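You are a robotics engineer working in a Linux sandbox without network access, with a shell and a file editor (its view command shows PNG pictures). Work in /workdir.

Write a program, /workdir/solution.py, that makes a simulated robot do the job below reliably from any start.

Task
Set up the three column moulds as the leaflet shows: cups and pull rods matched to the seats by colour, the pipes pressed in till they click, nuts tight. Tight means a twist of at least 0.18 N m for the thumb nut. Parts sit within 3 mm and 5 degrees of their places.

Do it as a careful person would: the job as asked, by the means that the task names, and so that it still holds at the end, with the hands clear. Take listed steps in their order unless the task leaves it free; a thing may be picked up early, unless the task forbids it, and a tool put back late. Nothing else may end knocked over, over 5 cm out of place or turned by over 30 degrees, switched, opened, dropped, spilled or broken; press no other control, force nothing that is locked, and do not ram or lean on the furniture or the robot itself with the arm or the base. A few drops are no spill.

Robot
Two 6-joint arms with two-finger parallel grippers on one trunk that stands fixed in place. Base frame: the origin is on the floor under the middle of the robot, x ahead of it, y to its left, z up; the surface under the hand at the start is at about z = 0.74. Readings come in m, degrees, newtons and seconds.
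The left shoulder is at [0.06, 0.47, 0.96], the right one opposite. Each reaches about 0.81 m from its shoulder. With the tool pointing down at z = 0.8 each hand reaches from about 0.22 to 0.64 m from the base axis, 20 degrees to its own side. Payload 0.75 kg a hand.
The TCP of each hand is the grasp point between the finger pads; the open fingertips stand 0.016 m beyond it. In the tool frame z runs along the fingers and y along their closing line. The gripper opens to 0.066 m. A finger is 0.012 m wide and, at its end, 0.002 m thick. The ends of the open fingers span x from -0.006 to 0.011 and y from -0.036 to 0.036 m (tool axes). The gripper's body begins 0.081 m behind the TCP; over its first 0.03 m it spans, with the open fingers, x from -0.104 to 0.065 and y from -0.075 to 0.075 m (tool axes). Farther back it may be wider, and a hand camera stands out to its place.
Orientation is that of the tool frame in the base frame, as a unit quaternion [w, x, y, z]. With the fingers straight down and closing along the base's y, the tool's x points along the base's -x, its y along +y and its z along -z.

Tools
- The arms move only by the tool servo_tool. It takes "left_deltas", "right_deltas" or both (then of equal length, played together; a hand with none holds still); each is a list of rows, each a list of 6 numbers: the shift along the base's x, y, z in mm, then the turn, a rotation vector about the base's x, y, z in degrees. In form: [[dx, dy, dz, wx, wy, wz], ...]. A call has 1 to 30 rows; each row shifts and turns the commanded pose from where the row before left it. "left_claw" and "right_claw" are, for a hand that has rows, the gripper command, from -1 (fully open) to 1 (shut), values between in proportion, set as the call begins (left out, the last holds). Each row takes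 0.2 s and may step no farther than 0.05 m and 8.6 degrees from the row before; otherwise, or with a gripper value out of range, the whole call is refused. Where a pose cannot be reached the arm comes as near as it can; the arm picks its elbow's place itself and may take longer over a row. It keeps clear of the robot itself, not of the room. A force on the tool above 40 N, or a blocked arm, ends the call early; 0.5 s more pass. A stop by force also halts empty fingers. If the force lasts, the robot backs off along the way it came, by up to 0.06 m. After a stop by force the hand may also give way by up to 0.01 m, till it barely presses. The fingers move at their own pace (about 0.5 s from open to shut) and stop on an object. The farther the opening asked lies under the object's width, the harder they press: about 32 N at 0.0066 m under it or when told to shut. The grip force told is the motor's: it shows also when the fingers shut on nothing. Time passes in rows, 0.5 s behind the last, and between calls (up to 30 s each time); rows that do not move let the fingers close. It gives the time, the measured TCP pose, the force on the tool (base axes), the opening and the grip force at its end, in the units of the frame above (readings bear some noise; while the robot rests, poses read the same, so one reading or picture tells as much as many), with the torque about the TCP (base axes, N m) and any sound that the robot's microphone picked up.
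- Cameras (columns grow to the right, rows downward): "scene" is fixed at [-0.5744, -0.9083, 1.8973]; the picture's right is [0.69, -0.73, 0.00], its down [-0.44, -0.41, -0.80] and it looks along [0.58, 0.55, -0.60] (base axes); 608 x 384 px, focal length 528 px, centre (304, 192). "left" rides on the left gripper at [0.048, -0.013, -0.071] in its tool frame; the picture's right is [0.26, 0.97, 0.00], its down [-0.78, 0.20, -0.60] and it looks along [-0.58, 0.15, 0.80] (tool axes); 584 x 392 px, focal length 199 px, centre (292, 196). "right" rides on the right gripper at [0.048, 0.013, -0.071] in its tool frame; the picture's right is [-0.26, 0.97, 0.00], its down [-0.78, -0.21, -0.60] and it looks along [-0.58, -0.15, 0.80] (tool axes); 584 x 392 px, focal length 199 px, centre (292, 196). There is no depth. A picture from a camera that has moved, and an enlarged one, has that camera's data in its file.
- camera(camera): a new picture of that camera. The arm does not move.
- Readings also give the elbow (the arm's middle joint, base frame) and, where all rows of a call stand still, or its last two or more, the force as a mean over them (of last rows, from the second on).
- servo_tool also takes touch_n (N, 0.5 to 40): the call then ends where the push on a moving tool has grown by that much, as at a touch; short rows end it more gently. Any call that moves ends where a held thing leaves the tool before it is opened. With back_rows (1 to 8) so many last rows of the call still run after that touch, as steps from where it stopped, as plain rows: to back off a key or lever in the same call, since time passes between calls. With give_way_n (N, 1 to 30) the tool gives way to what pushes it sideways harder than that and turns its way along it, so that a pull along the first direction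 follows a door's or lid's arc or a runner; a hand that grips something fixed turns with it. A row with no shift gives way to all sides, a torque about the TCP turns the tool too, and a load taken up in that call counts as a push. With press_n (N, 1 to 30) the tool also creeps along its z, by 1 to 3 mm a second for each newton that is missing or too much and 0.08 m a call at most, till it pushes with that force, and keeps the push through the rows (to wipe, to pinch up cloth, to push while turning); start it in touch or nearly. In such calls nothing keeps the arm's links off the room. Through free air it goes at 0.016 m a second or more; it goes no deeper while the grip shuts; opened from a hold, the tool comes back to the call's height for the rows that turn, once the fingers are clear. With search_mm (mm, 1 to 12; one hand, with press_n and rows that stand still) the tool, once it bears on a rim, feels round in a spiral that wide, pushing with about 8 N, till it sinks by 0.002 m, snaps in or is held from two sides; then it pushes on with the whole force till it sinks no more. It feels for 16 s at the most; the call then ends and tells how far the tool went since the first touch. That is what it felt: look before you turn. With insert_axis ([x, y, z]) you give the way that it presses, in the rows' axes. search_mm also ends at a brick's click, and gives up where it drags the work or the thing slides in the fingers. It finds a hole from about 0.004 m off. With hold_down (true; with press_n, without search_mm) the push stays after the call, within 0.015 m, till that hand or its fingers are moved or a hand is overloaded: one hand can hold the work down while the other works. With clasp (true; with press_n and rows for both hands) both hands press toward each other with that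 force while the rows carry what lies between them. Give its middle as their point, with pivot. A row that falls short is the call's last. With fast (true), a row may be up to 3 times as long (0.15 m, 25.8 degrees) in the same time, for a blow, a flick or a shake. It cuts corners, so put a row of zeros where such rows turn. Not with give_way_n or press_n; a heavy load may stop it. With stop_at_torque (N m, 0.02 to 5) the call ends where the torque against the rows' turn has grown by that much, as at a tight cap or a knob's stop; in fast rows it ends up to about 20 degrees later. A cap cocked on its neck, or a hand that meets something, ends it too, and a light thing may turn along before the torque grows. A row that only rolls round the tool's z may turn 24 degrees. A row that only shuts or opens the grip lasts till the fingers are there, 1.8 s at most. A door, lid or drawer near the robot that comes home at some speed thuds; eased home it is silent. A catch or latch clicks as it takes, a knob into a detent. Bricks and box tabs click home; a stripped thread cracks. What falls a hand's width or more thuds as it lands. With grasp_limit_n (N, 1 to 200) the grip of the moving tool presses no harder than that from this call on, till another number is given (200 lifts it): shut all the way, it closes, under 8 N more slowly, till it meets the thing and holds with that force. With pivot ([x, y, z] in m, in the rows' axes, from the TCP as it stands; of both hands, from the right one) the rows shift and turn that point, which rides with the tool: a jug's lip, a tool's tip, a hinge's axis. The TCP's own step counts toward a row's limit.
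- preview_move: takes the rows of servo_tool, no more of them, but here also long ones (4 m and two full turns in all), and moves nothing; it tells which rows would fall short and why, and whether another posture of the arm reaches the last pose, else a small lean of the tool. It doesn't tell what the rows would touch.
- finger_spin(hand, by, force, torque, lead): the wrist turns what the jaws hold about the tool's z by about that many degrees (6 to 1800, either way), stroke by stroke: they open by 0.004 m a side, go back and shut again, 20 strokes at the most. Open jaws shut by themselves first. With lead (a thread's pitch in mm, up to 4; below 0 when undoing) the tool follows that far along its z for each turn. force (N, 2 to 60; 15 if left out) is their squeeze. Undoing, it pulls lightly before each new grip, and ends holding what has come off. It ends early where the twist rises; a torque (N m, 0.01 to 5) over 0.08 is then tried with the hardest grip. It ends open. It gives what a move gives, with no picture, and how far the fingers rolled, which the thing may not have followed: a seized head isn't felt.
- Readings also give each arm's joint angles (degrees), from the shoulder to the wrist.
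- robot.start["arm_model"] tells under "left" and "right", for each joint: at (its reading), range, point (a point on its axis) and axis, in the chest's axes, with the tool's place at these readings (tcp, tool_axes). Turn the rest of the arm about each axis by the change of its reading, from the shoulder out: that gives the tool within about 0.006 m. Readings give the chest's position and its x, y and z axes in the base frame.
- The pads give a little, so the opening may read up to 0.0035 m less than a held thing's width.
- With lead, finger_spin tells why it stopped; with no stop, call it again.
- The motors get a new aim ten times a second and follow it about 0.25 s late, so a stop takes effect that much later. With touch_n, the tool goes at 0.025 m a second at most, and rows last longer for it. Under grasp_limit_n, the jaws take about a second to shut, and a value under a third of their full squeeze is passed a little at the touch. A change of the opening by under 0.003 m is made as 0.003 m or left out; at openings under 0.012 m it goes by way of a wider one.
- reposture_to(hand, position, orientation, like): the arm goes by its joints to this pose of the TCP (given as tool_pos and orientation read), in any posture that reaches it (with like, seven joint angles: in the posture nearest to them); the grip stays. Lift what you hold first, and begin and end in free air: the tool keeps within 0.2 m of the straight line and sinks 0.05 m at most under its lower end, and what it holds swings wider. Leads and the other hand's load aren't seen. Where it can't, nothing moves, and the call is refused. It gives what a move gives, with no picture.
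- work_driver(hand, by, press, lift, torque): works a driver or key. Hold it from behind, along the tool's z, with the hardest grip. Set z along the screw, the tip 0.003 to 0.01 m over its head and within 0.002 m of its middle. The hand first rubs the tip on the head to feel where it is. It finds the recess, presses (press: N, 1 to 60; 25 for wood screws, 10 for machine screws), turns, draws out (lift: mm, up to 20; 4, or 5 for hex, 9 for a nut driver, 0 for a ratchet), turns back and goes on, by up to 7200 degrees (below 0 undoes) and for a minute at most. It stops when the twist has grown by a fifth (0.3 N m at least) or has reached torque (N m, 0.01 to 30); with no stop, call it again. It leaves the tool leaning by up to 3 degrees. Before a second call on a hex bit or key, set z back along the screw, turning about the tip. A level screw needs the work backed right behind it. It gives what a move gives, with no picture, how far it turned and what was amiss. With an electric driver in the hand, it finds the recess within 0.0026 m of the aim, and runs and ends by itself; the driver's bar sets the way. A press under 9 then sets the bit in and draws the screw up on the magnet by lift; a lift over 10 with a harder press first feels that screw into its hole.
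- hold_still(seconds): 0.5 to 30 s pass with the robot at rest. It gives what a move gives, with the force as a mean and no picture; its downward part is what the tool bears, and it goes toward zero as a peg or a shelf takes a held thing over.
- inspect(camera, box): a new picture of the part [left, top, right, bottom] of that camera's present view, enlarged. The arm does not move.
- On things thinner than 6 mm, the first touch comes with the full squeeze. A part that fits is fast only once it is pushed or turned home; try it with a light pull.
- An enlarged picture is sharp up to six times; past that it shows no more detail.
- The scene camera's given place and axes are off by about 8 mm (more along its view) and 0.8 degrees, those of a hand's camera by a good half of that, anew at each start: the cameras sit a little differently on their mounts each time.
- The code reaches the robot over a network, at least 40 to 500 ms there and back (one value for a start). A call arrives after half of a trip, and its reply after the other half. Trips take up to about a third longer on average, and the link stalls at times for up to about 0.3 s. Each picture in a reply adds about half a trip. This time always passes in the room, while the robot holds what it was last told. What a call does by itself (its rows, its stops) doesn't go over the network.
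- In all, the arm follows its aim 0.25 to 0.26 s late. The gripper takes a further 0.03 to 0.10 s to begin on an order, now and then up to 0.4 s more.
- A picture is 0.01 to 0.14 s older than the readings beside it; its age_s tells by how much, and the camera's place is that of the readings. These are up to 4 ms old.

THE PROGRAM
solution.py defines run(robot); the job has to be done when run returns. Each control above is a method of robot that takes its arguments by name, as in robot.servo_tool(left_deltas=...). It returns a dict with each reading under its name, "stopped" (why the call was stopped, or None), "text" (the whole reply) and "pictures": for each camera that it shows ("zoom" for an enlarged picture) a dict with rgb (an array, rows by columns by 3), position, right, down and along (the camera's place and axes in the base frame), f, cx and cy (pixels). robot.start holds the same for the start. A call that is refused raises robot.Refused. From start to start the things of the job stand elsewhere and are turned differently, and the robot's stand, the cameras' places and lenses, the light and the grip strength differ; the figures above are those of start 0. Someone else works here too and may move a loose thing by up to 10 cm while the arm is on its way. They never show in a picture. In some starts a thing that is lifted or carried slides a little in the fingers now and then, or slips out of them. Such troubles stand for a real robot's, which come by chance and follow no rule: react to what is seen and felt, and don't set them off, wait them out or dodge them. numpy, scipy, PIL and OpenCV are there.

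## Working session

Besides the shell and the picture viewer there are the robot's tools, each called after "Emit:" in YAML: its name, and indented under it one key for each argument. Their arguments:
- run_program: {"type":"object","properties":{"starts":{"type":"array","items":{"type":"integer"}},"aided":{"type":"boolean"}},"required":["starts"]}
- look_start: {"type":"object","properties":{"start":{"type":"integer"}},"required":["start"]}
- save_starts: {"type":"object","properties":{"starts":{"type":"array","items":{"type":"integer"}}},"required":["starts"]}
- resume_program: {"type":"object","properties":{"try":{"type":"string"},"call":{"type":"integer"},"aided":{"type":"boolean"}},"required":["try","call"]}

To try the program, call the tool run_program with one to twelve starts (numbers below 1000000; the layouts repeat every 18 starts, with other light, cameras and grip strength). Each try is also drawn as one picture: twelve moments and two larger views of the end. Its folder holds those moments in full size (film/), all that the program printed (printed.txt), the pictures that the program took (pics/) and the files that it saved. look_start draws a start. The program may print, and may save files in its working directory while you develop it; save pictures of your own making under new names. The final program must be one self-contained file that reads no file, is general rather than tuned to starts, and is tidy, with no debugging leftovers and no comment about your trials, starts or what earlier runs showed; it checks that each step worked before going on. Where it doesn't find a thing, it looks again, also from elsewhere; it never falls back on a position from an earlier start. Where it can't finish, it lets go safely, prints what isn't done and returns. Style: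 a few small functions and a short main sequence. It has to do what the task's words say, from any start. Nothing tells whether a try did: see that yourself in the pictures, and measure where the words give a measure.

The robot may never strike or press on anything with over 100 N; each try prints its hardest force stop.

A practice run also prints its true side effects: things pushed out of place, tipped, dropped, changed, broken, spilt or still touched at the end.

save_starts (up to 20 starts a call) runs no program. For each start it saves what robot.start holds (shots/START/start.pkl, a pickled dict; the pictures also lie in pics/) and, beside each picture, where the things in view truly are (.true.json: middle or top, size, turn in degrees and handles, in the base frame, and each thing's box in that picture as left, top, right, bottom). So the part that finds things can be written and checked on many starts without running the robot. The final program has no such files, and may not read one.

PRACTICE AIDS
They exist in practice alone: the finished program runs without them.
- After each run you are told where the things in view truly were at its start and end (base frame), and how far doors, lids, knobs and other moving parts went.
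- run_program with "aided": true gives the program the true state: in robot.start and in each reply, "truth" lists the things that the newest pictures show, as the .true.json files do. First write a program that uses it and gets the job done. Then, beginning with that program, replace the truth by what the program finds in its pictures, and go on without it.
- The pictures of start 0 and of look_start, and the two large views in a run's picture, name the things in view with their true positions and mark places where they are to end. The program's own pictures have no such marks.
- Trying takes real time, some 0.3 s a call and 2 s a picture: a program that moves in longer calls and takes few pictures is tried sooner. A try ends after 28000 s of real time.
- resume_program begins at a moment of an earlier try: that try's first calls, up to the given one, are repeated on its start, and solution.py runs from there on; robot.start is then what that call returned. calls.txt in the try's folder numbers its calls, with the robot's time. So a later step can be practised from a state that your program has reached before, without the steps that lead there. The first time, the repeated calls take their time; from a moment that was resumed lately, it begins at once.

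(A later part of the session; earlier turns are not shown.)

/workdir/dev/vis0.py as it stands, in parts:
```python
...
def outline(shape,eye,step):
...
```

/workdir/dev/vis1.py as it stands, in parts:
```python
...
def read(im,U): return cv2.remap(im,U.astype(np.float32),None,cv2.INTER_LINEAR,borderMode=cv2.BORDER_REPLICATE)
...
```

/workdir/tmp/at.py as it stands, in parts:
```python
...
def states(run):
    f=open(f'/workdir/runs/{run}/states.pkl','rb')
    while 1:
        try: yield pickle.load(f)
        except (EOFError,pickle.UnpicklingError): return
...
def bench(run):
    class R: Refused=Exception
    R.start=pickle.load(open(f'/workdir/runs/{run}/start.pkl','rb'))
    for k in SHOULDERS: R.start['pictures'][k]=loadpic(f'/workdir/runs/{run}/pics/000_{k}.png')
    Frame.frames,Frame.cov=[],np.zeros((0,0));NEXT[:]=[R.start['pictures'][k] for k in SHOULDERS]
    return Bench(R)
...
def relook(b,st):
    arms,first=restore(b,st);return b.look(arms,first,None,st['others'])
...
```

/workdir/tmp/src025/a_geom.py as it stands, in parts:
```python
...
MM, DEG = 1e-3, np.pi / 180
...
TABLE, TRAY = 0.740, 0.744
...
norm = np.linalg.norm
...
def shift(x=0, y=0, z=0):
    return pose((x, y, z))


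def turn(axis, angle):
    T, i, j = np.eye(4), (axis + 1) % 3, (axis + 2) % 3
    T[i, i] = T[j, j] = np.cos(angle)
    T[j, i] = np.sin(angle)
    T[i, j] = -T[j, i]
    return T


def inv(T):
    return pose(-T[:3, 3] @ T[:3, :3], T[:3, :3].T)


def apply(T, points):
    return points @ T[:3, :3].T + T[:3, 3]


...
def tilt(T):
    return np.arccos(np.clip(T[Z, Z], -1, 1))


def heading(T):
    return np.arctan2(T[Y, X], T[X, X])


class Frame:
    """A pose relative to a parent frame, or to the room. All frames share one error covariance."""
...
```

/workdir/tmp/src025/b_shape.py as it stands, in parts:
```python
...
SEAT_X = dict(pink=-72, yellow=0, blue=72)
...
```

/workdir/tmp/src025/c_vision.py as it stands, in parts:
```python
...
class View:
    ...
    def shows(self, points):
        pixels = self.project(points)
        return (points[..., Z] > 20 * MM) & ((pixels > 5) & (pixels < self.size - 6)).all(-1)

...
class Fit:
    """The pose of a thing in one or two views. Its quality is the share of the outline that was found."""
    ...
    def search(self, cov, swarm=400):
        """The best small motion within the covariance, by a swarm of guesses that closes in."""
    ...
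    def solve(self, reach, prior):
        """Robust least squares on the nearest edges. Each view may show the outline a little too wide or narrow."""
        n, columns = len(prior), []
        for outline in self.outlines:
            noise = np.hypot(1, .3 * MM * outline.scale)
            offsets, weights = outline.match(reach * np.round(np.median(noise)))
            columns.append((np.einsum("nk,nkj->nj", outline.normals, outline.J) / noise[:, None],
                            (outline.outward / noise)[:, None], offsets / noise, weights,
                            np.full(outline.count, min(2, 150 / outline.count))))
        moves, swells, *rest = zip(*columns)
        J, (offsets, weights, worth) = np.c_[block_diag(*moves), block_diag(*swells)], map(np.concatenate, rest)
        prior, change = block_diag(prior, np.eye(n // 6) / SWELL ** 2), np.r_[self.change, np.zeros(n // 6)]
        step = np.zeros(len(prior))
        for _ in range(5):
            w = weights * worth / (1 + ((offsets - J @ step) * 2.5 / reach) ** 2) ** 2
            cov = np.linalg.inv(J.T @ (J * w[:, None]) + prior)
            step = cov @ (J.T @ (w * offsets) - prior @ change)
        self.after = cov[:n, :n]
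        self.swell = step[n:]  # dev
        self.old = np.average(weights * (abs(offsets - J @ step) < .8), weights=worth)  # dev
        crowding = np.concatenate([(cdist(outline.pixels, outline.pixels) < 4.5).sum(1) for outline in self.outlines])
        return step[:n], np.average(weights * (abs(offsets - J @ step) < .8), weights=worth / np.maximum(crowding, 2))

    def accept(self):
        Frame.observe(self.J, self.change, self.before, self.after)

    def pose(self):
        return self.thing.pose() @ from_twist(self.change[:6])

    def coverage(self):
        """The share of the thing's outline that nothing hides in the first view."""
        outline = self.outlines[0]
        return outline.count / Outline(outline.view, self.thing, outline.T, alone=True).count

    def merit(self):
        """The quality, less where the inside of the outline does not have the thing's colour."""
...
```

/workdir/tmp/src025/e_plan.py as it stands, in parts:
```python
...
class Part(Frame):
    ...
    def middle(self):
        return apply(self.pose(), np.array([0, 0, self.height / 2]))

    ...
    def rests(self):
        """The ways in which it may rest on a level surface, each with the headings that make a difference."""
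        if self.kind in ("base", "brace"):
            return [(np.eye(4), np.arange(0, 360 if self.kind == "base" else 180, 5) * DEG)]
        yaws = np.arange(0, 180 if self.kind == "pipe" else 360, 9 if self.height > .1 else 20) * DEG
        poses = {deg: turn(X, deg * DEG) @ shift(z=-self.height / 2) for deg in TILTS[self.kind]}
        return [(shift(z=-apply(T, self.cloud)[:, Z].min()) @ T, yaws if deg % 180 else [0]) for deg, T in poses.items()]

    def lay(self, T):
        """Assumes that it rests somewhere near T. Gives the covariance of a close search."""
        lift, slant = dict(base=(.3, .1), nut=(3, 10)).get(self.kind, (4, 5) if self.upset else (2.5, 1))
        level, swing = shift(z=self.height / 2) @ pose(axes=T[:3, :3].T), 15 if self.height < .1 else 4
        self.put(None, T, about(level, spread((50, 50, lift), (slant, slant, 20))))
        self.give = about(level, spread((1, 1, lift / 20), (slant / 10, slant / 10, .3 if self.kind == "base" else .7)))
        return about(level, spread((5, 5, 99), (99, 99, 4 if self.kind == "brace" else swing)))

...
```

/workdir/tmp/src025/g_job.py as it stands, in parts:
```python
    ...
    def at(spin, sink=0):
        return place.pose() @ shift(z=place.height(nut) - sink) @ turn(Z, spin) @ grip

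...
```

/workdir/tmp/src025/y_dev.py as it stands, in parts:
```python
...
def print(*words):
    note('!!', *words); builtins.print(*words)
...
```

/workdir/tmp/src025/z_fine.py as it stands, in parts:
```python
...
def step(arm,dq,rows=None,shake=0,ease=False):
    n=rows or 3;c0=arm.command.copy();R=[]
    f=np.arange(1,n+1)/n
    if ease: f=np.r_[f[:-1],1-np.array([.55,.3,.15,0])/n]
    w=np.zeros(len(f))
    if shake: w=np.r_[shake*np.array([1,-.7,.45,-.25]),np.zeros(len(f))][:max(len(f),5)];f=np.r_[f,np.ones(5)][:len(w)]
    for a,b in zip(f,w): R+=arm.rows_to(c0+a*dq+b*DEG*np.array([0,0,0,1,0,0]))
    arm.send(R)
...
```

```bash
cd /workdir; cat > tmp/dr.py <<'EOF'
import re,glob,sys,numpy as np,collections
np.set_printoptions(precision=1,suppress=True)
vec=lambda s:np.array(s.split(),float)
D=collections.defaultdict(list)
for d in sorted(glob.glob(f'/workdir/runs/{sys.argv[1]}_start*')):
    L=open(d+'/log.txt').read().split('\n');pos=None;up=None
    for i,l in enumerate(L):
        m=re.search(r"#\d+ t\d+ .*?\{'(left|right)_deltas.*?\} \[(.*?)\]",l)
        if m: side,pos=m[1],vec(m[2])
        if l.startswith('fetch'): lean=int(re.search(r"', (-?\d+)\)",l)[1])
        if l.startswith('lined up'): up=pos;kind=re.search(r'lined up (.*?) \[',l)[1].split()[-1]
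        if l.startswith('rolling'): up=None
        if l.startswith('lowered') and up is not None:
            z=float(re.search(r'(-?[\d.]+) \[',l)[1]);e=vec(re.search(r'\[(.*?)\]',l)[1])
            r=up[:2]-[60,470 if side=='left' else -470];r/=np.linalg.norm(r);t=np.array([-r[1],r[0]]);w=pos-up
            entry=dict(cup=6.5,pipe=20.3,brace=22,nut=12,rod=120,collar=10)[kind]
            D[kind,e[2]<entry-2].append([w[:2]@r,w[:2]@t,e[:2]@r,e[:2]@t,e[2]-z,lean]);up=None
for k in sorted(D): a=np.array(D[k]);print(k,len(a),'drift r,t | end r,t | lag z, lean',a.mean(0),'sd',a.std(0))
EOF
python3 tmp/dr.py 025
```

```text
('brace', np.False_) 57 drift r,t | end r,t | lag z, lean [ 2.2 -0.3  2.4 -0.3  8.1 14.7] sd [0.9 0.4 0.8 1.4 0.5 6. ]
('brace', np.True_) 13 drift r,t | end r,t | lag z, lean [0.2 0.3 0.5 0.1 3.2 7.4] sd [ 0.8  0.7  0.8  0.6  2.3 10. ]
('collar', np.False_) 9 drift r,t | end r,t | lag z, lean [ 0.8 -0.1  1.   0.2  7.4 58.7] sd [1.2 0.7 0.7 1.8 1.  3.8]
('collar', np.True_) 30 drift r,t | end r,t | lag z, lean [ 0.2 -0.1  0.3  0.1  2.1 38. ] sd [ 1.   0.7  0.7  0.5  1.4 12.8]
('cup', np.False_) 6 drift r,t | end r,t | lag z, lean [ 2.8 -0.2  3.1 -0.4  7.  20. ] sd [1.3 0.5 1.7 1.  0.8 5.7]
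('cup', np.True_) 36 drift r,t | end r,t | lag z, lean [ 0.7  0.1  0.6  0.1  3.  16.7] sd [0.9 0.5 0.8 0.4 1.5 9.1]
('nut', np.False_) 27 drift r,t | end r,t | lag z, lean [ 2.8  0.2  2.1  0.2 10.3 41.8] sd [ 1.2  0.6  2.3  1.3  1.1 11.9]
('nut', np.True_) 22 drift r,t | end r,t | lag z, lean [-0.1 -0.1  0.2 -0.1  4.5 20.2] sd [ 0.9  0.6  0.5  0.4  0.9 19.3]
('pipe', np.False_) 87 drift r,t | end r,t | lag z, lean [ 2.1  0.2  3.8  0.2  7.6 21.4] sd [ 1.3  0.7  1.7  1.9  1.5 10.8]
('pipe', np.True_) 34 drift r,t | end r,t | lag z, lean [ 0.3 -0.   0.6 -0.1  2.7 19.4] sd [ 1.2  0.7  1.4  0.7  1.7 14.8]
('rod', np.False_) 15 drift r,t | end r,t | lag z, lean [ 1.   0.3  4.2  0.7  8.6 37.6] sd [ 1.8  0.8  1.5  1.5  0.5 10.6]
('rod', np.True_) 32 drift r,t | end r,t | lag z, lean [ 0.3  0.1  0.4 -0.4  0.8 34.1] sd [ 1.4  0.8  1.1  1.   1.3 10.4]
```

```bash
cd /workdir; python3 tmp/ep.py 025 rod collar cup pipe | grep -E "^[a-z]|FAIL|n [3-9]"; grep -l "rod does not go" runs/025*/log.txt
```

```text
rod
   48 r 24 n 4 ok [-0.5 -0.2 -1.2]
   51 r 24 n 3 ok [ 0.3  0.4 -0.4]
   53 r 36 n 4 ok [ 0.3 -0.1 -0.1]
   45 r 48 n 8 FAIL [ 1.1  0.5 -0. ]
collar
   51 l 48 n 3 ok [ 0.1 -0.1  0. ]
   53 l 60 n 9 FAIL [ 0.7 -0.9  0.4]
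cup
   53 r 24 n 5 ok [0.2 0.  0.6]
   46 r 48 n 1 FAIL [ 0.  -0.3  1. ]
pipe
   46 r 12 n 8 FAIL [0.8 0.9 0.1]
   46 r 12 n 8 FAIL [0.7 1.  0. ]
   46 r 12 n 8 FAIL [ 1.1  0.6 -0. ]
   46 r 12 n 8 FAIL [1.1 0.6 0. ]
   48 r 12 n 3 ok [-0.4 -0.9 -0.2]
   46 r 24 n 8 FAIL [0.4 0.1 0.4]
   46 r 24 n 8 FAIL [ 0.4 -0.1  0.5]
   46 r 24 n 8 FAIL [ 0.6 -0.   0.3]
   46 r 36 n 8 FAIL [0.8 1.7 0.4]
   46 r 36 n 8 FAIL [ 0.6  0.2 -1.4]
   50 l 36 n 3 ok [ 0.4 -0.6  0.1]
   51 l 36 n 3 ok [ 0.2  0.4 -0.2]
runs/025_start45/log.txt
```

```bash
cd /workdir; W=150 ./lg 025_start47 | awk '/fetch nut.*left., 36/,/!! Trouble/' | sed -n 14,70p
```

```text
 ~ nut tilt 15.2 true [309. -197. 783.] 82.0 15 err [1.5 -3.2 -0.9]
 #437 t796 L15} [537.6 23.5 923.7] F [1.3, -0.7, 1.9] o 25.7 
 look #439 left right bas:0.56/189+51(0.7) bra:0.69/185+371(0.6) pip:0.67/30+171(0.4) cup:0.30/29(0.3) nut:0.80/127+67(1.8)
 #440 t799 L11} [529.7 21.8 895.6] F [3.0, -1.9, 1.8] o 25.7 
 look #442 left right bas:0.55/316+74(0.5) bra:0.65/111+402(0.3) pip:0.64/16+177(0.2) cup:0.37/49+13(0.4) nut:0.82/128+66(0.2)
 #443 t802 L7} [530. 22.8 894.2] F [-2.4, 2.7, 1.1] o 25.7 
 #444 t804 L7} [531.3 23.1 893.2] F [0.0, -0.3, 1.4] o 25.7 
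 #445 t806 L9} [528.5 23. 892.2] F [-6.6, 6.2, -1.1] o 25.7 
 #446 t808 L7} [530.6 22.9 893.9] F [-4.4, 2.7, 0.1] o 25.7 
 #447 t810 L6} [530.9 23.1 893.9] F [-5.2, 3.2, 0.3] o 25.7 
 #448 t812 L5} [531.4 23.9 893.7] F [-4.4, 3.4, 0.0] o 25.7 
 #449 t813 L4} [531.5 23.9 893.7] F [-4.1, 2.2, 1.0] o 25.7 
lined up nut [-0.4 -0.3 -1.5 0.6 -0.1 134.8] [0. 0.]
 ~ nut tilt 0.5 true [533. 19. 878.] 108.0 1 err [-1.3 0.5 -0.5]
 #450 t816 L10} [533.6 22.4 890.3] F [-3.7, 1.4, 5.8] o 25.7 
lowered nut 2.0 [2.1 -1.3 11.7]
 #451 t818 L11} [532. 23.1 893. ] F [1.5, -1.2, -3.6] o 25.7 
 look #453 left right bas:0.51/312+91(0.5) bra:0.67/105+406(0.3) pip:0.63/16+178(0.1) cup:0.40/49+13(0.1) nut:0.79/128+64(0.2)
 #454 t821 L6} [532.5 23. 896.9] F [7.5, -6.8, -1.6] o 25.7 
 #455 t823 L5} [532.7 23.1 897. ] F [9.7, -9.2, -1.3] o 25.7 
 #456 t824 L5} [532.7 23.3 897.2] F [8.1, -6.6, -1.5] o 25.7 
 #457 t826 L5} [530.7 23.7 896.1] F [1.4, -2.2, -1.7] o 25.7 
 #458 t828 L5} [531.1 23.8 896.8] F [3.9, -4.4, -1.6] o 25.7 
 #459 t829 L5} [531.4 23.9 897.3] F [-1.7, 0.9, -3.3] o 25.7 
 #460 t830 L4} [532.6 23.6 898.6] F [5.1, -5.1, -2.1] o 25.7 
lined up nut [0. 0.8 3.6 0.1 -0.6 134.9] [0. 0.]
 ~ nut tilt 0.4 true [534. 18. 883.] 108.0 0 err [-1.3 -0.1 -0.7]
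 #461 t833 L11} [533.4 22.7 889.9] F [-1.9, 0.9, 6.7] o 25.7 
lowered nut 2.0 [1.7 -1.2 11.5]
 #462 t836 L11} [531.5 24.4 894.3] F [-0.7, -1.4, -3.6] o 25.7 
 look #464 left right bas:0.54/315+100(0.3) bra:0.70/104+409(0.3) pip:0.64/16+178(0.1) cup:0.38/49+13(0.1) nut:0.78/128+67(0.1)
 #465 t839 L6} [531.7 24.3 895.4] F [0.2, 0.3, -3.5] o 25.7 
 #466 t840 L4} [532.9 22.4 897.1] F [7.7, -7.9, -3.2] o 25.7 
 #467 t842 L6} [532.8 22.6 896.9] F [9.4, -8.9, -1.7] o 25.7 
 #468 t843 L5} [533.2 23.4 896.9] F [6.4, -6.5, -2.5] o 25.7 
 #469 t845 L6} [531.1 24. 895.8] F [-0.1, 0.6, -3.7] o 25.7 
 #470 t847 L5} [531.3 23.9 896.3] F [0.5, 0.3, -3.3] o 25.7 
 #471 t848 L4} [531.3 23.7 897. ] F [0.5, -0.7, -2.9] o 25.7 
lined up nut [-0. -0.8 1.9 -0. 0.4 134.9] [0. 0.]
 ~ nut tilt 0.4 true [533. 18. 882.] 108.0 1 err [-0.8 -0.2 0.1]
 #472 t851 L11} [533. 22. 889.8] F [-0.4, -0.4, 6.7] o 25.7 
lowered nut 2.0 [1. -1.8 11.3]
 #473 t854 L11} [532.1 25.1 892.9] F [0.4, -0.1, -4.6] o 25.7 
 look #475 left right bas:0.50/318+97(0.3) bra:0.69/104+403(0.3) pip:0.64/16+178(0.1) cup:0.38/49+12(0.1) nut:0.79/126+66(0.1)
 #476 t857 L7} [532.7 24.8 895.5] F [4.4, -6.0, -1.9] o 25.7 
lined up nut [-1.5 0.7 0.4 0.1 0.2 135.2] [0.6 1. ]
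 ~ nut tilt 0.2 true [534. 19. 880.] 108.0 1 err [-1.4 -0.6 -0.4]
 #477 t859 L10} [535.4 23.4 891.1] F [0.9, -1.1, 3.8] o 25.7 
lowered nut 2.0 [3.8 -0.3 12.6]
 #478 t862 L11} [532.2 23.8 896.6] F [4.6, -3.7, -3.0] o 25.7 
 look #480 left right bas:0.53/310+105(0.5) bra:0.71/111+401(0.2) pip:0.64/16+176(0.0) cup:0.36/49+12(0.1) nut:0.79/128+66(0.1)
 #481 t865 L6} [531.8 21.4 898.6] F [7.8, -6.4, -2.1] o 25.7 
 #482 t867 L6} [530.7 22. 898.6] F [1.9, -1.2, -1.2] o 25.7 
 #483 t868 L6} [532. 22.9 899.1] F [6.4, -5.0, -1.6] o 25.7 
 #484 t871 L10} [532.5 21.8 899.1] F [1.7, -0.8, 2.3] o 25.7 
 #485 t873 L6} [530.7 23.3 896.1] F [-2.0, 2.0, 0.2] o 25.7 
 #486 t874 L6} [530. 23.7 895.4] F [-7.8, 7.2, -0.5] o 25.7 
```

```bash
cd /workdir; W=150 ./lg 025_start45 | awk '/fetch .*rod.*right., 48/,/!! Trouble/' | grep -vE "^ #" | sed -n 4,50p; echo; W=150 ./lg 025_start53 | awk '/fetch .*collar.*left., 60/,/!! Trouble/' | grep -vE "^ #|look" | sed -n 1,40p
```

```text
in hand pink rod 14.6 25.6
 ~ pink rod tilt 0.8 true [581. -428. 863.] 87.0 1 err [-4.5 -1.1 2.1]
 look #996 right left bas:0.66/174(0.3) pip:0.67/85(0.2) bra:0.62/242(0.1) pip:0.67/81(0.2) rod:0.74/82+155(2.7)
 look #999 right left bas:0.53/149(0.3) pip:0.68/74(0.2) bra:0.62/264(0.1) pip:0.80/86(0.1) rod:0.71/81+153(0.3)
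lined up pink rod [-2.5 0.5 -0.4 -0.2 0.6 -120.4] [0. -0.]
 ~ pink rod tilt 0.9 true [542. -36. 980.] 23.0 1 err [1.4 0.4 -0.4]
lowered pink rod 112.0 [0.4 0.3 115.4]
lowered pink rod 104.0 [0.6 -1. 104.4]
lowered pink rod 5.0 [1.1 0.2 8.8]
lowered pink rod -4.0 [2.2 0.3 0.9]
 look #1013 right left bas:0.67/565(0.3) pip:0.62/97+121(1.2) bra:0.66/43+346(0.5) pip:0.76/46+114(0.7) rod:0.51/51+45(11.5)
down pink rod [11.4 -8.1 0.4 2. -5.9 -119. ]
 ~ pink rod tilt 4.8 true [543. -34. 857.] 24.0 1 err [-4.1 -2.2 0.7]
 look #1018 right left bas:0.48/150(0.2) pip:0.52/69(0.5) bra:0.66/267(0.2) pip:0.75/88(0.2) rod:0.73/81+161(10.8)
lined up pink rod [-0.5 2. 1.1 -0. 0.4 -119.8] [0. -0.]
 ~ pink rod tilt 0.9 true [540. -33. 982.] 23.0 1 err [-0.2 1.2 0.1]
lowered pink rod 112.0 [2.6 3.2 120.5]
 look #1031 right left bas:0.45/149(0.0) pip:0.64/70(0.3) bra:0.71/265(0.2) pip:0.79/86(0.1) rod:0.78/80+153(1.7)
lined up pink rod [-0.5 0.3 1.1 -0.1 0. -120. ] [0. -0.]
 ~ pink rod tilt 0.6 true [541. -34. 982.] 23.0 1 err [0. 1.1 0.1]
lowered pink rod 112.0 [1.9 0.5 113.9]
lowered pink rod 104.0 [2.8 -0.4 104. ]
lowered pink rod 5.0 [2.5 0.9 9.7]
lowered pink rod -4.0 [2.7 -0.4 0.6]
 look #1045 right left bas:0.65/573(0.1) pip:0.62/102+123(0.8) bra:0.69/45+348(0.3) pip:0.72/50+115(0.5) rod:0.51/53+47(11.5)
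down pink rod [10.9 -9.1 1. 2.8 -7.3 -119.4]
 ~ pink rod tilt 6.2 true [540. -36. 857.] 23.0 1 err [-5.6 -2.2 0.3]
 look #1050 right left bas:0.51/149(0.1) pip:0.55/69(0.4) bra:0.73/265(0.2) pip:0.77/86(0.1) rod:0.74/79+162(11.9)
lined up pink rod [1.4 -0.2 -0.3 0.3 0.2 -120.1] [0.9 -0.8]
 ~ pink rod tilt 0.9 true [543. -33. 981.] 22.0 1 err [0.3 1.3 0.5]
lowered pink rod 112.0 [1.4 1.4 120.3]
 look #1061 right left bas:0.47/151(0.0) pip:0.58/70(0.1) bra:0.73/267(0.2) pip:0.76/88(0.1) rod:0.76/79+151(1.2)
lined up pink rod [0.9 1.4 2.5 0.3 -0.2 -119.9] [-0.9 0.8]
 ~ pink rod tilt 0.7 true [541. -33. 983.] 22.0 1 err [0.4 0.9 -0.3]
lowered pink rod 112.0 [0.5 1.7 120.7]
 look #1072 right left bas:0.49/149(0.1) pip:0.60/69(0.0) bra:0.74/265(0.1) pip:0.76/86(0.0) rod:0.74/78+154(2.4)
lined up pink rod [0.3 1.1 -1.9 -0. 0.3 -119.8] [0. -0.]
 ~ pink rod tilt 0.9 true [542. -33. 979.] 22.0 1 err [1. 1.2 0.1]
lowered pink rod 112.0 [0.9 3. 120.6]
 look #1083 right left bas:0.52/150(0.1) pip:0.63/72(0.1) bra:0.74/264(0.1) pip:0.77/86(0.1) rod:0.77/79+154(1.8)
lined up pink rod [1.8 -0. 0.2 0.4 0.2 -119.7] [1.8 -1.6]
 ~ pink rod tilt 1.0 true [543. -33. 981.] 22.0 1 err [0.2 1.2 0.1]
lowered pink rod 112.0 [4.3 2.9 120.6]
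 look #1094 right left bas:0.50/149(0.1) pip:0.61/70(0.2) bra:0.73/264(0.1) pip:0.75/86(0.0) rod:0.76/77+153(0.2)
lined up pink rod [0.1 1.2 3.4 0. -0.2 -120.5] [-1.8 1.6]
 ~ pink rod tilt 0.6 true [541. -33. 984.] 22.0 1 err [0.5 1.4 -0.2]
lowered pink rod 112.0 [2.5 6.6 120.7]

fetch collar 9.21 ('left', 60) 
in hand collar 55.1 30.0
 ~ collar tilt 0.4 true [579. 142. 792.] 92.0 0 err [2.1 -1.7 -0.8]
lined up collar [-0.3 -0.3 -1.5 0.1 0.1 15.1] [0. 0.]
 ~ collar tilt 0.4 true [557. -52. 966.] 110.0 0 err [-0.2 -1.4 0.2]
lined up collar [-0.1 -0.3 0.2 -0.8 0.6 15.3] [0. 0.]
 ~ collar tilt 0.9 true [557. -51. 909.] 110.0 1 err [-0.5 -0.6 0.4]
lowered collar 2.0 [-0.1 -0.6 8.7]
lined up collar [-0. 0.1 0.6 -0.2 0.2 15. ] [0. 0.]
 ~ collar tilt 0.3 true [557. -51. 910.] 110.0 0 err [-0.5 -0.8 1. ]
lowered collar 2.0 [0.3 -1.3 10.9]
lined up collar [0.3 0.2 0.8 -0.2 0. 15.5] [0. 0.]
 ~ collar tilt 0.1 true [557. -51. 909.] 110.0 0 err [-0.7 -0.9 -0.2]
lowered collar 2.0 [0.9 -0.2 8.7]
lined up collar [1.2 0.9 1.1 0.3 -0.5 15.1] [0.7 1. ]
 ~ collar tilt 0.7 true [558. -51. 910.] 110.0 1 err [-0.4 -1.4 0.6]
lowered collar 2.0 [2.3 1. 9.9]
lined up collar [-0.7 -0.4 0.6 0.4 -0.1 14.7] [-0.7 -1. ]
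 ~ collar tilt 0.6 true [557. -52. 910.] 110.0 1 err [0.5 -1.1 1. ]
lowered collar 2.0 [1.1 -0.7 10.7]
lined up collar [-0.3 -0.4 3.6 -0.3 -0.3 14.9] [0. 0.]
 ~ collar tilt 0.3 true [557. -52. 912.] 110.0 0 err [0.2 -1.4 0.1]
lowered collar 2.0 [0.2 -0.6 8.4]
lined up collar [0.8 3. 4.7 0.8 -0.9 14. ] [1.4 1.9]
 ~ collar tilt 1.3 true [558. -49. 914.] 109.0 2 err [0.5 -1.5 0.9]
lowered collar 2.0 [3.4 1.5 9. ]
lined up collar [-1.2 -1.7 1.8 -0.4 0.4 15.2] [-1.4 -1.9]
 ~ collar tilt 0.5 true [556. -53. 910.] 110.0 0 err [-0.2 -1.1 -0.2]
lowered collar 2.0 [-2.2 -2.2 10.6]
!! Trouble: the collar does not go in
```

```bash
cd /workdir; W=150 ./lg 025_start53 | awk '/fetch .*collar.*left., 60/,/!! Trouble/' | grep -B2 -A1 "^lowered" | grep -v "^--" | head -34; echo; W=150 ./lg 025_start53 | awk '/collar does not go in/,0' | grep -E "fetch|lined|lowered|down|released" | head -12; python3 - <<'EOF'
import re,glob,numpy as np,collections
vec=lambda s:np.array(re.split(r'[ ,]+',s.strip()),float)
D=collections.defaultdict(list)
for d in sorted(glob.glob('/workdir/runs/025_start*')):
    if d.endswith('46'): continue
    L=open(d+'/log.txt').read().split('\n');first=0
    for i,l in enumerate(L):
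        m=re.search(r"#\d+ t\d+ .*? F \[(.*?)\]",l)
        if m: F=vec(m[1])
        if l.startswith('lined up'): first=1
        if l.startswith('lowered') and first:
            first=0;kind=re.search(r'lowered (.*?) -?\d',l)[1].split()[-1];e=vec(re.search(r'\[(.*?)\]',l)[1])
            D[kind].append((round(e[2]-dict(cup=6.5,pipe=20.3,brace=22,nut=12,rod=120,collar=10)[kind],1),round(F[2])))
for k in ('cup','pipe','collar','rod'): print(k,' '.join('%s/%d'%x for x in sorted(D[k])))
EOF
```

```text
 ~ collar tilt 0.9 true [557. -51. 909.] 110.0 1 err [-0.5 -0.6 0.4]
 #982 t2058 L10} [553.4 -47.2 919.4] F [0.5, -0.8, 2.8] o 55.1 
lowered collar 2.0 [-0.1 -0.6 8.7]
 #983 t2061 L11} [552.3 -46.7 922.6] F [-2.8, 1.6, -4.5] o 55.1 
 ~ collar tilt 0.3 true [557. -51. 910.] 110.0 0 err [-0.5 -0.8 1. ]
 #989 t2069 L10} [553.8 -48.4 921.6] F [1.2, -0.4, 2.2] o 55.1 
lowered collar 2.0 [0.3 -1.3 10.9]
 #990 t2072 L11} [553.8 -46.8 926.1] F [-0.9, 1.7, -2.8] o 55.1 
 ~ collar tilt 0.1 true [557. -51. 909.] 110.0 0 err [-0.7 -0.9 -0.2]
 #999 t2088 L10} [553.9 -47.4 919.3] F [1.5, -0.5, 1.8] o 55.1 
lowered collar 2.0 [0.9 -0.2 8.7]
 #1000 t2090 L10} [552.4 -47.4 923.6] F [-5.9, 4.5, -1.2] o 55.1 
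 ~ collar tilt 0.7 true [558. -51. 910.] 110.0 1 err [-0.4 -1.4 0.6]
 #1008 t2103 L10} [555.1 -46.8 920.6] F [1.2, -1.9, 2.8] o 55.1 
lowered collar 2.0 [2.3 1. 9.9]
 #1009 t2106 L11} [553.2 -48.1 926. ] F [-3.1, 3.3, -4.1] o 55.1 
 ~ collar tilt 0.6 true [557. -52. 910.] 110.0 1 err [0.5 -1.1 1. ]
 #1012 t2111 L10} [553.8 -48.4 921.5] F [1.4, -1.2, 2.8] o 55.1 
lowered collar 2.0 [1.1 -0.7 10.7]
 #1013 t2114 L11} [551.9 -47.3 923.1] F [0.4, 0.4, -4.9] o 55.1 
 ~ collar tilt 0.3 true [557. -52. 912.] 110.0 0 err [0.2 -1.4 0.1]
 #1021 t2127 L11} [553. -47.9 919. ] F [-0.1, 0.1, 3.5] o 55.1 
lowered collar 2.0 [0.2 -0.6 8.4]
 #1022 t2129 L8} [553.2 -46.7 917.6] F [0.0, 0.1, -5.1] o 55.1 
 ~ collar tilt 1.3 true [558. -49. 914.] 109.0 2 err [0.5 -1.5 0.9]
 #1033 t2151 L11} [556.2 -46.7 919.9] F [2.0, -1.2, 3.1] o 55.1 
lowered collar 2.0 [3.4 1.5 9. ]
 #1034 t2154 L9} [554.1 -48.1 925.6] F [7.9, -6.2, -3.4] o 55.1 
 ~ collar tilt 0.5 true [556. -53. 910.] 110.0 0 err [-0.2 -1.1 -0.2]
 #1040 t2164 L10} [551.3 -49.4 921.2] F [-3.4, 4.2, 5.0] o 55.1 
lowered collar 2.0 [-2.2 -2.2 10.6]
!! Trouble: the collar does not go in

lowered collar -3.0 [0.5 -1.6 -0.6]
released collar 0.53 [0.1 -0.6 -0.3 0.1 0.3 -0.5]
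fetch collar 9.34 ('left', 48) 
lined up collar [-0.5 -0.1 6.3 -0.6 0.4 45. ] [0. 0.]
lined up collar [0.6 0.4 0.4 0.1 -0.6 44.6] [0. 0.]
lowered collar 2.0 [1.5 -0.5 7.2]
lowered collar -4.0 [1.3 -1.3 1.2]
down collar [0.8 -1. 1.1 -1.2 -1. 44.9]
released collar 0.64 [0.3 -1. 0.7 -0.1 0.1 44.9]
cup -7.2/3 -6.9/6 -6.8/2 -6.8/4 -6.8/6 -6.6/2 -6.6/4 -6.6/6 -6.5/5 -6.4/3 -6.3/3 -6.1/3 -5.9/5 -5.8/2 -5.7/2 -5.7/2 -5.4/4 -5.0/3 -4.9/2 -4.7/3 -4.0/2 -3.7/2 -3.6/2 -3.6/4 -3.5/2 -3.4/3 -3.3/2 -3.3/3 -3.2/2 -3.2/2 -2.9/4 -2.7/7 -2.5/5 -2.0/2 -1.6/2 -1.4/2 -1.0/3 -0.2/8 0.2/8
pipe -8.4/0 -7.9/0 -7.6/2 -7.4/2 -7.1/2 -6.8/1 -6.8/1 -6.7/1 -6.7/2 -6.3/2 -6.1/0 -6.1/1 -5.9/2 -5.9/2 -5.7/2 -5.5/2 -5.1/2 -4.9/1 -4.6/2 -4.5/1 -4.5/2 -4.4/0 -4.2/-1 -4.1/2 -3.8/2 -3.8/4 -3.7/3 -3.3/1 -3.2/1 -3.2/2 -2.8/3 -2.7/2 -2.1/2 -1.8/2 -1.5/2 -1.1/8 -0.9/3 -0.9/7 -0.6/4 -0.5/3 -0.5/3 -0.4/5 -0.4/7 -0.2/3 -0.1/4 -0.1/10 0.0/4 0.4/8
collar -8.7/2 -7.7/2 -7.6/2 -7.5/3 -7.4/2 -7.4/2 -7.1/0 -7.0/2 -6.8/1 -6.8/3 -6.7/3 -6.4/2 -6.4/2 -6.1/2 -6.1/3 -6.0/4 -5.8/2 -5.8/2 -5.7/1 -5.4/2 -5.4/3 -5.1/3 -5.1/3 -4.8/2 -4.2/2 -4.1/2 -4.1/2 -4.0/2 -3.7/2 -2.8/4 -1.9/4 -1.6/4 -1.3/2 -1.3/3 -1.0/3 -0.1/3 0.6/5 0.7/3 0.9/2
rod -9.8/2 -9.1/3 -9.0/-1 -8.8/1 -8.8/3 -8.8/3 -8.6/3 -8.0/4 -7.8/3 -7.7/3 -7.7/4 -7.6/1 -7.6/3 -7.6/4 -7.4/1 -7.4/2 -7.4/2 -7.4/2 -7.4/2 -7.4/3 -7.2/0 -7.1/3 -6.8/1 -6.6/4 -6.3/3 -6.1/0 -5.7/2 -5.4/2 -5.4/2 -5.0/3 -4.6/2 -4.2/3 -0.1/5 0.0/6 0.0/7 0.3/4 0.5/5 0.6/3 0.6/4 0.6/7 0.7/3 0.7/6 0.7/9 0.9/4 1.2/6 1.5/6 1.5/8
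```

```bash
cd /workdir; ./build y_dev.py; W=200 ./lg 025_start46 | grep -nE "^(closer|found|!!|fetch|released|==)" | sed -n 16,44p; cat tmp/q4.py
```

```text
21:found yellow rod 0.75 [367. -420.6 834.4] 0.7
22:closer blue rod 0.49 [492.7 -400.4 833.1] (np.float64(0.57), array([491.7, -401. , 833.5]), 0)
23:found blue rod 0.57 [491.7 -400.9 833.3] 0.21
24:found nut 0.88 [314.2 -177.8 752.9] 12.34
25:found nut 0.82 [403.1 -220.1 752.7] 0.68
28:found pink rod 0.73 [577.5 -422.2 833.1] 0.32
33:found pipe 0.82 [555.4 240.8 803.7] 0.54
34:found pipe 0.8 [371. 240.7 802.8] 0.55
35:closer pipe 0.42 [417.1 218.8 803.8] (np.float64(0.28), array([417.5, 219.1, 803.8]), 0)
42:found pipe 0.68 [432.9 229.7 765.6] 90.43
43:== put_in pink cup call 25 t 43 cpu 26
44:fetch pink cup 0.61 ('right', 12) 
82:released pink cup 0.73 [0.6 -0.4 -0.2 -0.1 -0.4 75. ]
84:== put_in yellow cup call 58 t 97 cpu 30
85:fetch yellow cup 0.26 ('right', 0) 
90:!! Trouble: the yellow cup is not where it was
95:found yellow cup 0.8 [370.1 -78.5 758.2] 176.95
96:fetch yellow cup 15.28 ('right', 144) relay [376.1 -88.8 769.6] 90
118:released yellow cup 0.81 [-10.9 0.9 0.9 1.7 -2.1 74.6]
120:fetch yellow cup 8.61 ('right', 60) relay [377.9 -73.1 744.5] 0
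123:!! Trouble: the blue cup is not where it was
128:found blue cup 0.66 [379.6 16.1 755.2] 0.9
129:fetch yellow cup 9.31 ('right', 48) 
157:!! Trouble: the yellow cup cannot be made out in the fingers
161:released yellow cup 0.28 [0. 0. 0. 0. 0. -89.8]
163:!! Trouble: the yellow cup does not stand at its place
167:released yellow cup 0.23 [0. 0. 0. 0. 0. -89.8]
171:closer yellow cup 0.43 [514.2 -190.1 758. ] (np.float64(0.37), array([513.9, -189.3, 759. ]), 180)
172:closer yellow cup 0.41 [512.1 -119.7 774.3] (np.float64(0.37), array([513.9, -189.3, 759. ]), 180) (np.float64(0.39), array([519.9, -121.7, 761.7]), 180)
exec(open('/workdir/tmp/at.py').read())
run_,kind=sys.argv[1],sys.argv[2];ns=list(map(int,sys.argv[3:]))
b=bench(run_);k=0;ims=[]
for st in states(run_):
    if st['n'] in ns:
        views,fits=relook(b,st)
        p=[p for p in b.parts if not p.known and p.kind==kind][0];v=views[0]
        f=spot(v,p,True)
        for m,mid,T,fit in f[:2]:
            p.lay(T);fit.merit();builtins.print(st['n'],'%.2f %s %.0f q%.2f cov%.2f share%.2f n%d'%(m,mid/MM,tilt(fit.pose())/DEG,fit.quality,fit.coverage(),fit.share,fit.count))
            draw([v],[fit],'/workdir/tmp/b.png',5);im=cv2.imread('/workdir/tmp/b.png');c=(fit.outlines[0].pixels.mean(0)*5).astype(int)
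            im=cv2.copyMakeBorder(im,150,150,150,150,0);ims.append(im[c[1]:c[1]+300,c[0]:c[0]+300])
while len(ims)%4: ims.append(ims[0]*0)
cv2.imwrite('/workdir/tmp/a.png',np.vstack([np.hstack(ims[i:i+4]) for i in range(0,len(ims),4)]))
```

```bash
cd /workdir; python3 - <<'EOF'
import re
s=open('src/c_vision.py').read()
s=s.replace('''        self.swell = step[n:]  # dev
        self.old = np.average(weights * (abs(offsets - J @ step) < .8), weights=worth)  # dev
        crowding = np.concatenate([(cdist(outline.pixels, outline.pixels) < 4.5).sum(1) for outline in self.outlines])
        return step[:n], np.average(weights * (abs(offsets - J @ step) < .8), weights=worth / np.maximum(crowding, 2))
''','''        crowding = np.concatenate([(cdist(outline.pixels, outline.pixels) < 4.5).sum(1) for outline in self.outlines])
        lengths, found = 1 / np.maximum(crowding, 2), weights * (abs(offsets - J @ step) < .8)
        self.evidence = lengths @ (found - .4)
        return step[:n], np.average(found, weights=worth * lengths)
''')
open('src/c_vision.py','w').write(s)
EOF
./build y_dev.py; cat > tmp/q5.py <<'EOF'
# every rest hypothesis at the true place of each loose part of a kind, in search views
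exec(open('/workdir/tmp/at.py').read())
run_,kinds=sys.argv[1],sys.argv[2].split(',');n0,n1=int(sys.argv[3]),int(sys.argv[4])
b=bench(run_)
for st in states(run_):
    if n0<=st['n']<=n1 and ('search' in st['who'][:2] or 'approach' in st['who'][:2]):
        views,fits=relook(b,st);v=views[0]
        for t in st['truth']:
            kind=t['name'].split()[-1];c=np.array(t['centre'])
            if kind not in kinds or not v.shows(apply(inv(v.camera.pose()),c)): continue
            ps=[p for p in b.parts if p.kind==kind and (p.colour not in SEAT_X or p.colour in t['name'])]
            p=min(ps,key=lambda p:norm(p.middle()-c) if p.known else .03)
            if p.place: continue
            keep=(p.parent,p.nominal,p.fix,p.known,p.give,Frame.cov.copy());p.known=False;p.upset=True;out=[]
            for rest,yaws in p.rests():
                best=(0,0,0)
                for yaw in yaws[::2]:
                    T=shift(c[0],c[1],TRAY)@turn(Z,yaw)@rest
                    for _ in range(2):
                        f=Fit([v],p,p.lay(T))
                        if not f.quality: break
                        best=max(best,(f.merit()*f.coverage(),f.quality,f.evidence))
                        if f.quality<.3: break
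                        way=f.pose()@inv(rest);T=shift(*apply(way,[0,0,rest[Z,3]])[:2])@turn(Z,heading(way))@rest
                out.append('%3.0f: %.2f %.2f %4.1f'%(tilt(rest)/DEG,*best))
            p.parent,p.nominal,p.fix,p.known,p.give,Frame.cov=keep
            builtins.print(st['n'],st['who'][1][:4],kind,'true',t['tilt'],' | '.join(out),flush=True)
EOF
(timeout 280 python3 tmp/q5.py 025_start46 cup 0 125 > tmp/o1 2>&1 &  timeout 280 python3 tmp/q5.py 025_start46 nut,collar 0 20 > tmp/o2 2>&1; wait); head -50 tmp/o1; head -30 tmp/o2
```

```text
5 find cup true 0   0: 0.65 0.65  6.1 |  90: 0.44 0.44  0.6 | 180: 0.92 0.92 10.1
5 find cup true 0   0: 0.71 0.71  7.4 |  90: 0.49 0.49  1.2 | 180: 0.86 0.86  8.4
5 find cup true 0   0: 0.78 0.78  9.9 |  90: 0.45 0.45  0.7 | 180: 0.81 0.81  7.4
14 find cup true 0   0: 0.54 0.86  7.9 |  90: 0.45 0.79  3.3 | 180: 0.56 0.97  6.3
14 find cup true 0   0: 0.67 0.67  7.6 |  90: 0.40 0.40  0.1 | 180: 0.86 0.86  8.8
18 find cup true 0   0: 0.87 0.87 11.9 |  90: 0.60 0.60  2.9 | 180: 0.95 0.95 10.1
18 find cup true 0   0: 0.83 0.83 11.1 |  90: 0.67 0.67  4.0 | 180: 0.91 0.91  9.2
18 find cup true 0   0: 0.92 0.92 13.1 |  90: 0.44 0.44  0.6 | 180: 0.97 0.97 10.6
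21 find cup true 0   0: 0.74 0.85 10.8 |  90: 0.59 0.74  4.0 | 180: 0.76 0.95  8.3
29 pick cup true 0   0: 0.81 0.81 21.6 |  90: 0.47 0.47  2.0 | 180: 0.96 0.96 19.8
29 pick cup true 0   0: 0.63 0.89 11.5 |  90: 0.45 0.63  3.8 | 180: 0.65 0.99 11.3
31 pick cup true 0   0: 0.75 0.75 20.0 |  90: 0.46 0.46  1.9 | 180: 0.96 0.96 22.4
31 pick cup true 0   0: 0.62 0.97 13.0 |  90: 0.35 0.53  2.0 | 180: 0.60 0.96 10.5
60 pick cup true 0   0: 0.47 0.47  3.7 |  90: 0.45 0.45  1.2 | 180: 0.90 0.90 13.8
60 pick cup true 0   0: 0.00 0.00  0.0 |  90: 0.00 0.00  0.0 | 180: 0.00 0.00  0.0
62 pick cup true 0   0: 0.39 0.94  8.8 |  90: 0.24 0.56  1.9 | 180: 0.40 0.93  6.6
62 pick cup true 0   0: 0.00 0.00  0.0 |  90: 0.00 0.00  0.0 | 180: 0.00 0.00  0.0
66 reco cup true 0   0: 0.79 0.79 12.9 |  90: 0.50 0.50  1.8 | 180: 0.90 0.90 11.5
66 reco cup true 0   0: 0.74 0.74 11.2 |  90: 0.65 0.65  4.6 | 180: 0.93 0.93 12.1
68 pick cup true 0   0: 0.65 0.65 14.3 |  90: 0.26 0.26 -3.3 | 180: 0.97 0.97 11.3
68 pick cup true 0   0: 0.47 0.97 16.1 |  90: 0.24 0.51  1.5 | 180: 0.45 0.98  9.8
70 pick cup true 0   0: 0.78 0.78 30.4 |  90: 0.26 0.26 -4.2 | 180: 0.70 0.70  7.6
70 pick cup true 0   0: 0.50 0.95 19.9 |  90: 0.31 0.57  2.8 | 180: 0.50 0.95 12.6
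88 pick cup true 90   0: 0.15 0.15 -10.0 |  90: 0.96 0.96 12.2 | 180: 0.19 0.19 -3.6
88 pick cup true 0   0: 0.77 0.77 13.0 |  90: 0.45 0.45  1.0 | 180: 0.86 0.86  9.3
92 reco cup true 90   0: 0.20 0.20 -4.1 |  90: 0.82 0.82  5.8 | 180: 0.22 0.22 -2.8
92 reco cup true 0   0: 0.77 0.77  9.8 |  90: 0.43 0.43  0.4 | 180: 0.71 0.71  5.2
94 pick cup true 90   0: 0.17 0.17 -7.6 |  90: 0.78 0.78  8.8 | 180: 0.19 0.19 -5.0
94 pick cup true 0   0: 0.88 0.88 18.9 |  90: 0.58 0.58  3.8 | 180: 0.94 0.94 13.4
96 pick cup true 90   0: 0.12 0.12 -13.1 |  90: 0.75 0.75  9.1 | 180: 0.08 0.08 -8.5
96 pick cup true 0   0: 0.92 0.92 24.6 |  90: 0.55 0.55  3.8 | 180: 0.96 0.96 17.0
5 find collar true 0   0: 0.60 0.65  9.2 |  59: 0.37 0.37 -0.9 |  90: 0.42 0.50  1.5 | 180: 0.20 0.22 -7.4
5 find collar true 0   0: 0.59 0.59  6.2 |  59: 0.45 0.45  1.1 |  90: 0.58 0.58  2.7 | 180: 0.25 0.25 -5.6
5 find collar true 0   0: 0.68 0.68  7.5 |  59: 0.51 0.51  1.5 |  90: 0.79 0.79  6.5 | 180: 0.43 0.43  0.7
5 find nut true 17   0: 0.87 0.87  5.3 |  54: 0.60 0.60  2.2 |  90: 0.74 0.74  3.2 | 180: 0.63 0.63  3.2
5 find nut true 0   0: 0.83 0.83  3.2 |  54: 0.59 0.59  1.7 |  90: 0.83 0.83  3.0 | 180: 0.57 0.57  1.4
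14 find nut true 0   0: 0.70 0.70  3.3 |  54: 0.32 0.32 -0.8 |  90: 0.60 0.60  1.6 | 180: 0.49 0.49  1.2
18 find collar true 0   0: 0.66 0.66  8.5 |  59: 0.39 0.39 -0.3 |  90: 0.48 0.48  1.2 | 180: 0.28 0.28 -4.6
18 find collar true 0   0: 0.69 0.69  6.0 |  59: 0.59 0.59  3.4 |  90: 0.66 0.66  3.3 | 180: 0.22 0.22 -3.6
18 find collar true 0   0: 0.69 0.69  4.6 |  59: 0.82 0.82  5.4 |  90: 0.67 0.67  2.7 | 180: 0.56 0.56  2.5
18 find nut true 0   0: 0.73 0.91  5.2 |  54: 0.55 0.64  2.4 |  90: 0.60 0.79  2.6 | 180: 0.40 0.47  0.9
```

```bash
cd /workdir; (nohup python3 tmp/snap.py 025_start50 > tmp/s1.out 2>&1 &) ; sed -i 's/            if p.place: continue/            p.place=None/; s/T=shift(c\[0\],c\[1\],TRAY)@turn(Z,yaw)@rest/T=shift(c[0],c[1],max(TRAY,c[2]-p.height\/2-.004*(t["tilt"]%180>5)-.014*(t["tilt"]%180>5)))@turn(Z,yaw)@rest;z0=T[Z,3]-rest[Z,3]/; s/T=shift(\*apply(way,\[0,0,rest\[Z,3\]\])\[:2\])/T=shift(*apply(way,[0,0,rest[Z,3]])[:2],z0)/' tmp/q5.py; timeout 280 python3 tmp/q5.py 025_start46 cup 160 230 2>&1 | head -40
```

```text
164 reco cup true 0   0: 0.00 0.00  0.0 |  90: 0.00 0.00  0.0 | 180: 0.00 0.00  0.0
164 reco cup true 180   0: 0.00 0.00  0.0 |  90: 0.00 0.00  0.0 | 180: 0.00 0.00  0.0
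164 reco cup true 0   0: 0.86 0.86 11.6 |  90: 0.49 0.49  1.5 | 180: 0.83 0.83  7.0
168 reco cup true 180   0: 0.00 0.00  0.0 |  90: 0.00 0.00  0.0 | 180: 0.00 0.00  0.0
174 reco cup true 0   0: 0.00 0.00  0.0 |  90: 0.00 0.00  0.0 | 180: 0.00 0.00  0.0
174 reco cup true 0   0: 0.79 0.79 12.4 |  90: 0.66 0.66  4.8 | 180: 0.89 0.89 10.4
178 reco cup true 0   0: 0.30 0.74  3.2 |  90: 0.36 0.80  2.3 | 180: 0.32 0.83  2.6
178 reco cup true 0   0: 0.82 0.82 11.0 |  90: 0.66 0.66  3.8 | 180: 0.86 0.86  8.4
189 pick cup true 0   0: 0.17 0.89  4.3 |  90: 0.00 0.00  0.0 | 180: 0.15 0.92  3.0
189 pick cup true 0   0: 0.67 0.67 13.9 |  90: 0.52 0.52  3.4 | 180: 0.85 0.85 16.1
191 pick cup true 0   0: 0.09 0.69  1.9 |  90: 0.00 0.00  0.0 | 180: 0.09 0.81  1.9
191 pick cup true 0   0: 0.66 0.66 14.9 |  90: 0.57 0.57  5.4 | 180: 0.78 0.78 14.7
```

```bash
cd /workdir; python3 - <<'EOF'
import re,glob,numpy as np,collections
D=collections.defaultdict(list)
for d in sorted(glob.glob('/workdir/runs/025_start*')):
    L=open(d+'/log.txt').read().split('\n');kind=None
    for i,l in enumerate(L):
        if l.startswith('fetch'): kind=re.search(r'fetch (.*?) [\d.]+ \(',l)[1].split()[-1];qs=[]
        if kind and 'look #' in l:
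            m=re.search(r' %s:([\d.]+)/(\d+)'%kind[:3],l)
            qs.append(float(m[1]) if m else -1)
        if l.startswith('!!'): kind=None
        if l.startswith('in hand') and kind: D[kind].append((qs[-1],qs[-2],d[-2:]));kind=None
for k in D: print(k,len(D[k]),sorted(D[k])[:7],'first',sorted(x[1] for x in D[k])[:6])
EOF
```

```text
cup 38 [(0.54, 0.58, '42'), (0.6, 0.64, '39'), (0.61, 0.57, '45'), (0.61, 0.69, '42'), (0.62, 0.6, '45'), (0.64, 0.64, '45'), (0.64, 0.72, '42')] first [0.57, 0.58, 0.6, 0.6, 0.64, 0.64]
pipe 66 [(0.55, 0.63, '40'), (0.57, 0.6, '42'), (0.58, 0.61, '39'), (0.59, 0.55, '39'), (0.6, 0.59, '49'), (0.63, 0.68, '45'), (0.69, 0.71, '39')] first [0.55, 0.59, 0.6, 0.61, 0.63, 0.67]
brace 22 [(0.76, 0.74, '42'), (0.78, 0.78, '39'), (0.78, 0.79, '39'), (0.82, 0.8, '47'), (0.83, 0.84, '39'), (0.83, 0.85, '39'), (0.86, 0.86, '38')] first [0.74, 0.78, 0.79, 0.8, 0.84, 0.85]
nut 29 [(0.36, 0.4, '45'), (0.56, 0.83, '50'), (0.58, 0.69, '50'), (0.67, 0.65, '39'), (0.68, 0.72, '47'), (0.69, 0.68, '47'), (0.7, 0.66, '38')] first [0.4, 0.65, 0.66, 0.68, 0.69, 0.72]
rod 31 [(0.47, 0.6, '47'), (0.5, 0.51, '53'), (0.61, 0.64, '48'), (0.62, 0.59, '47'), (0.62, 0.67, '47'), (0.66, 0.47, '40'), (0.66, 0.67, '48')] first [0.47, 0.51, 0.56, 0.59, 0.6, 0.62]
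collar 38 [(0.5, 0.47, '53'), (0.52, 0.55, '48'), (0.52, 0.58, '53'), (0.52, 0.62, '39'), (0.52, 0.65, '49'), (0.53, 0.56, '38'), (0.56, 0.61, '40')] first [0.47, 0.5, 0.52, 0.55, 0.56, 0.58]
```

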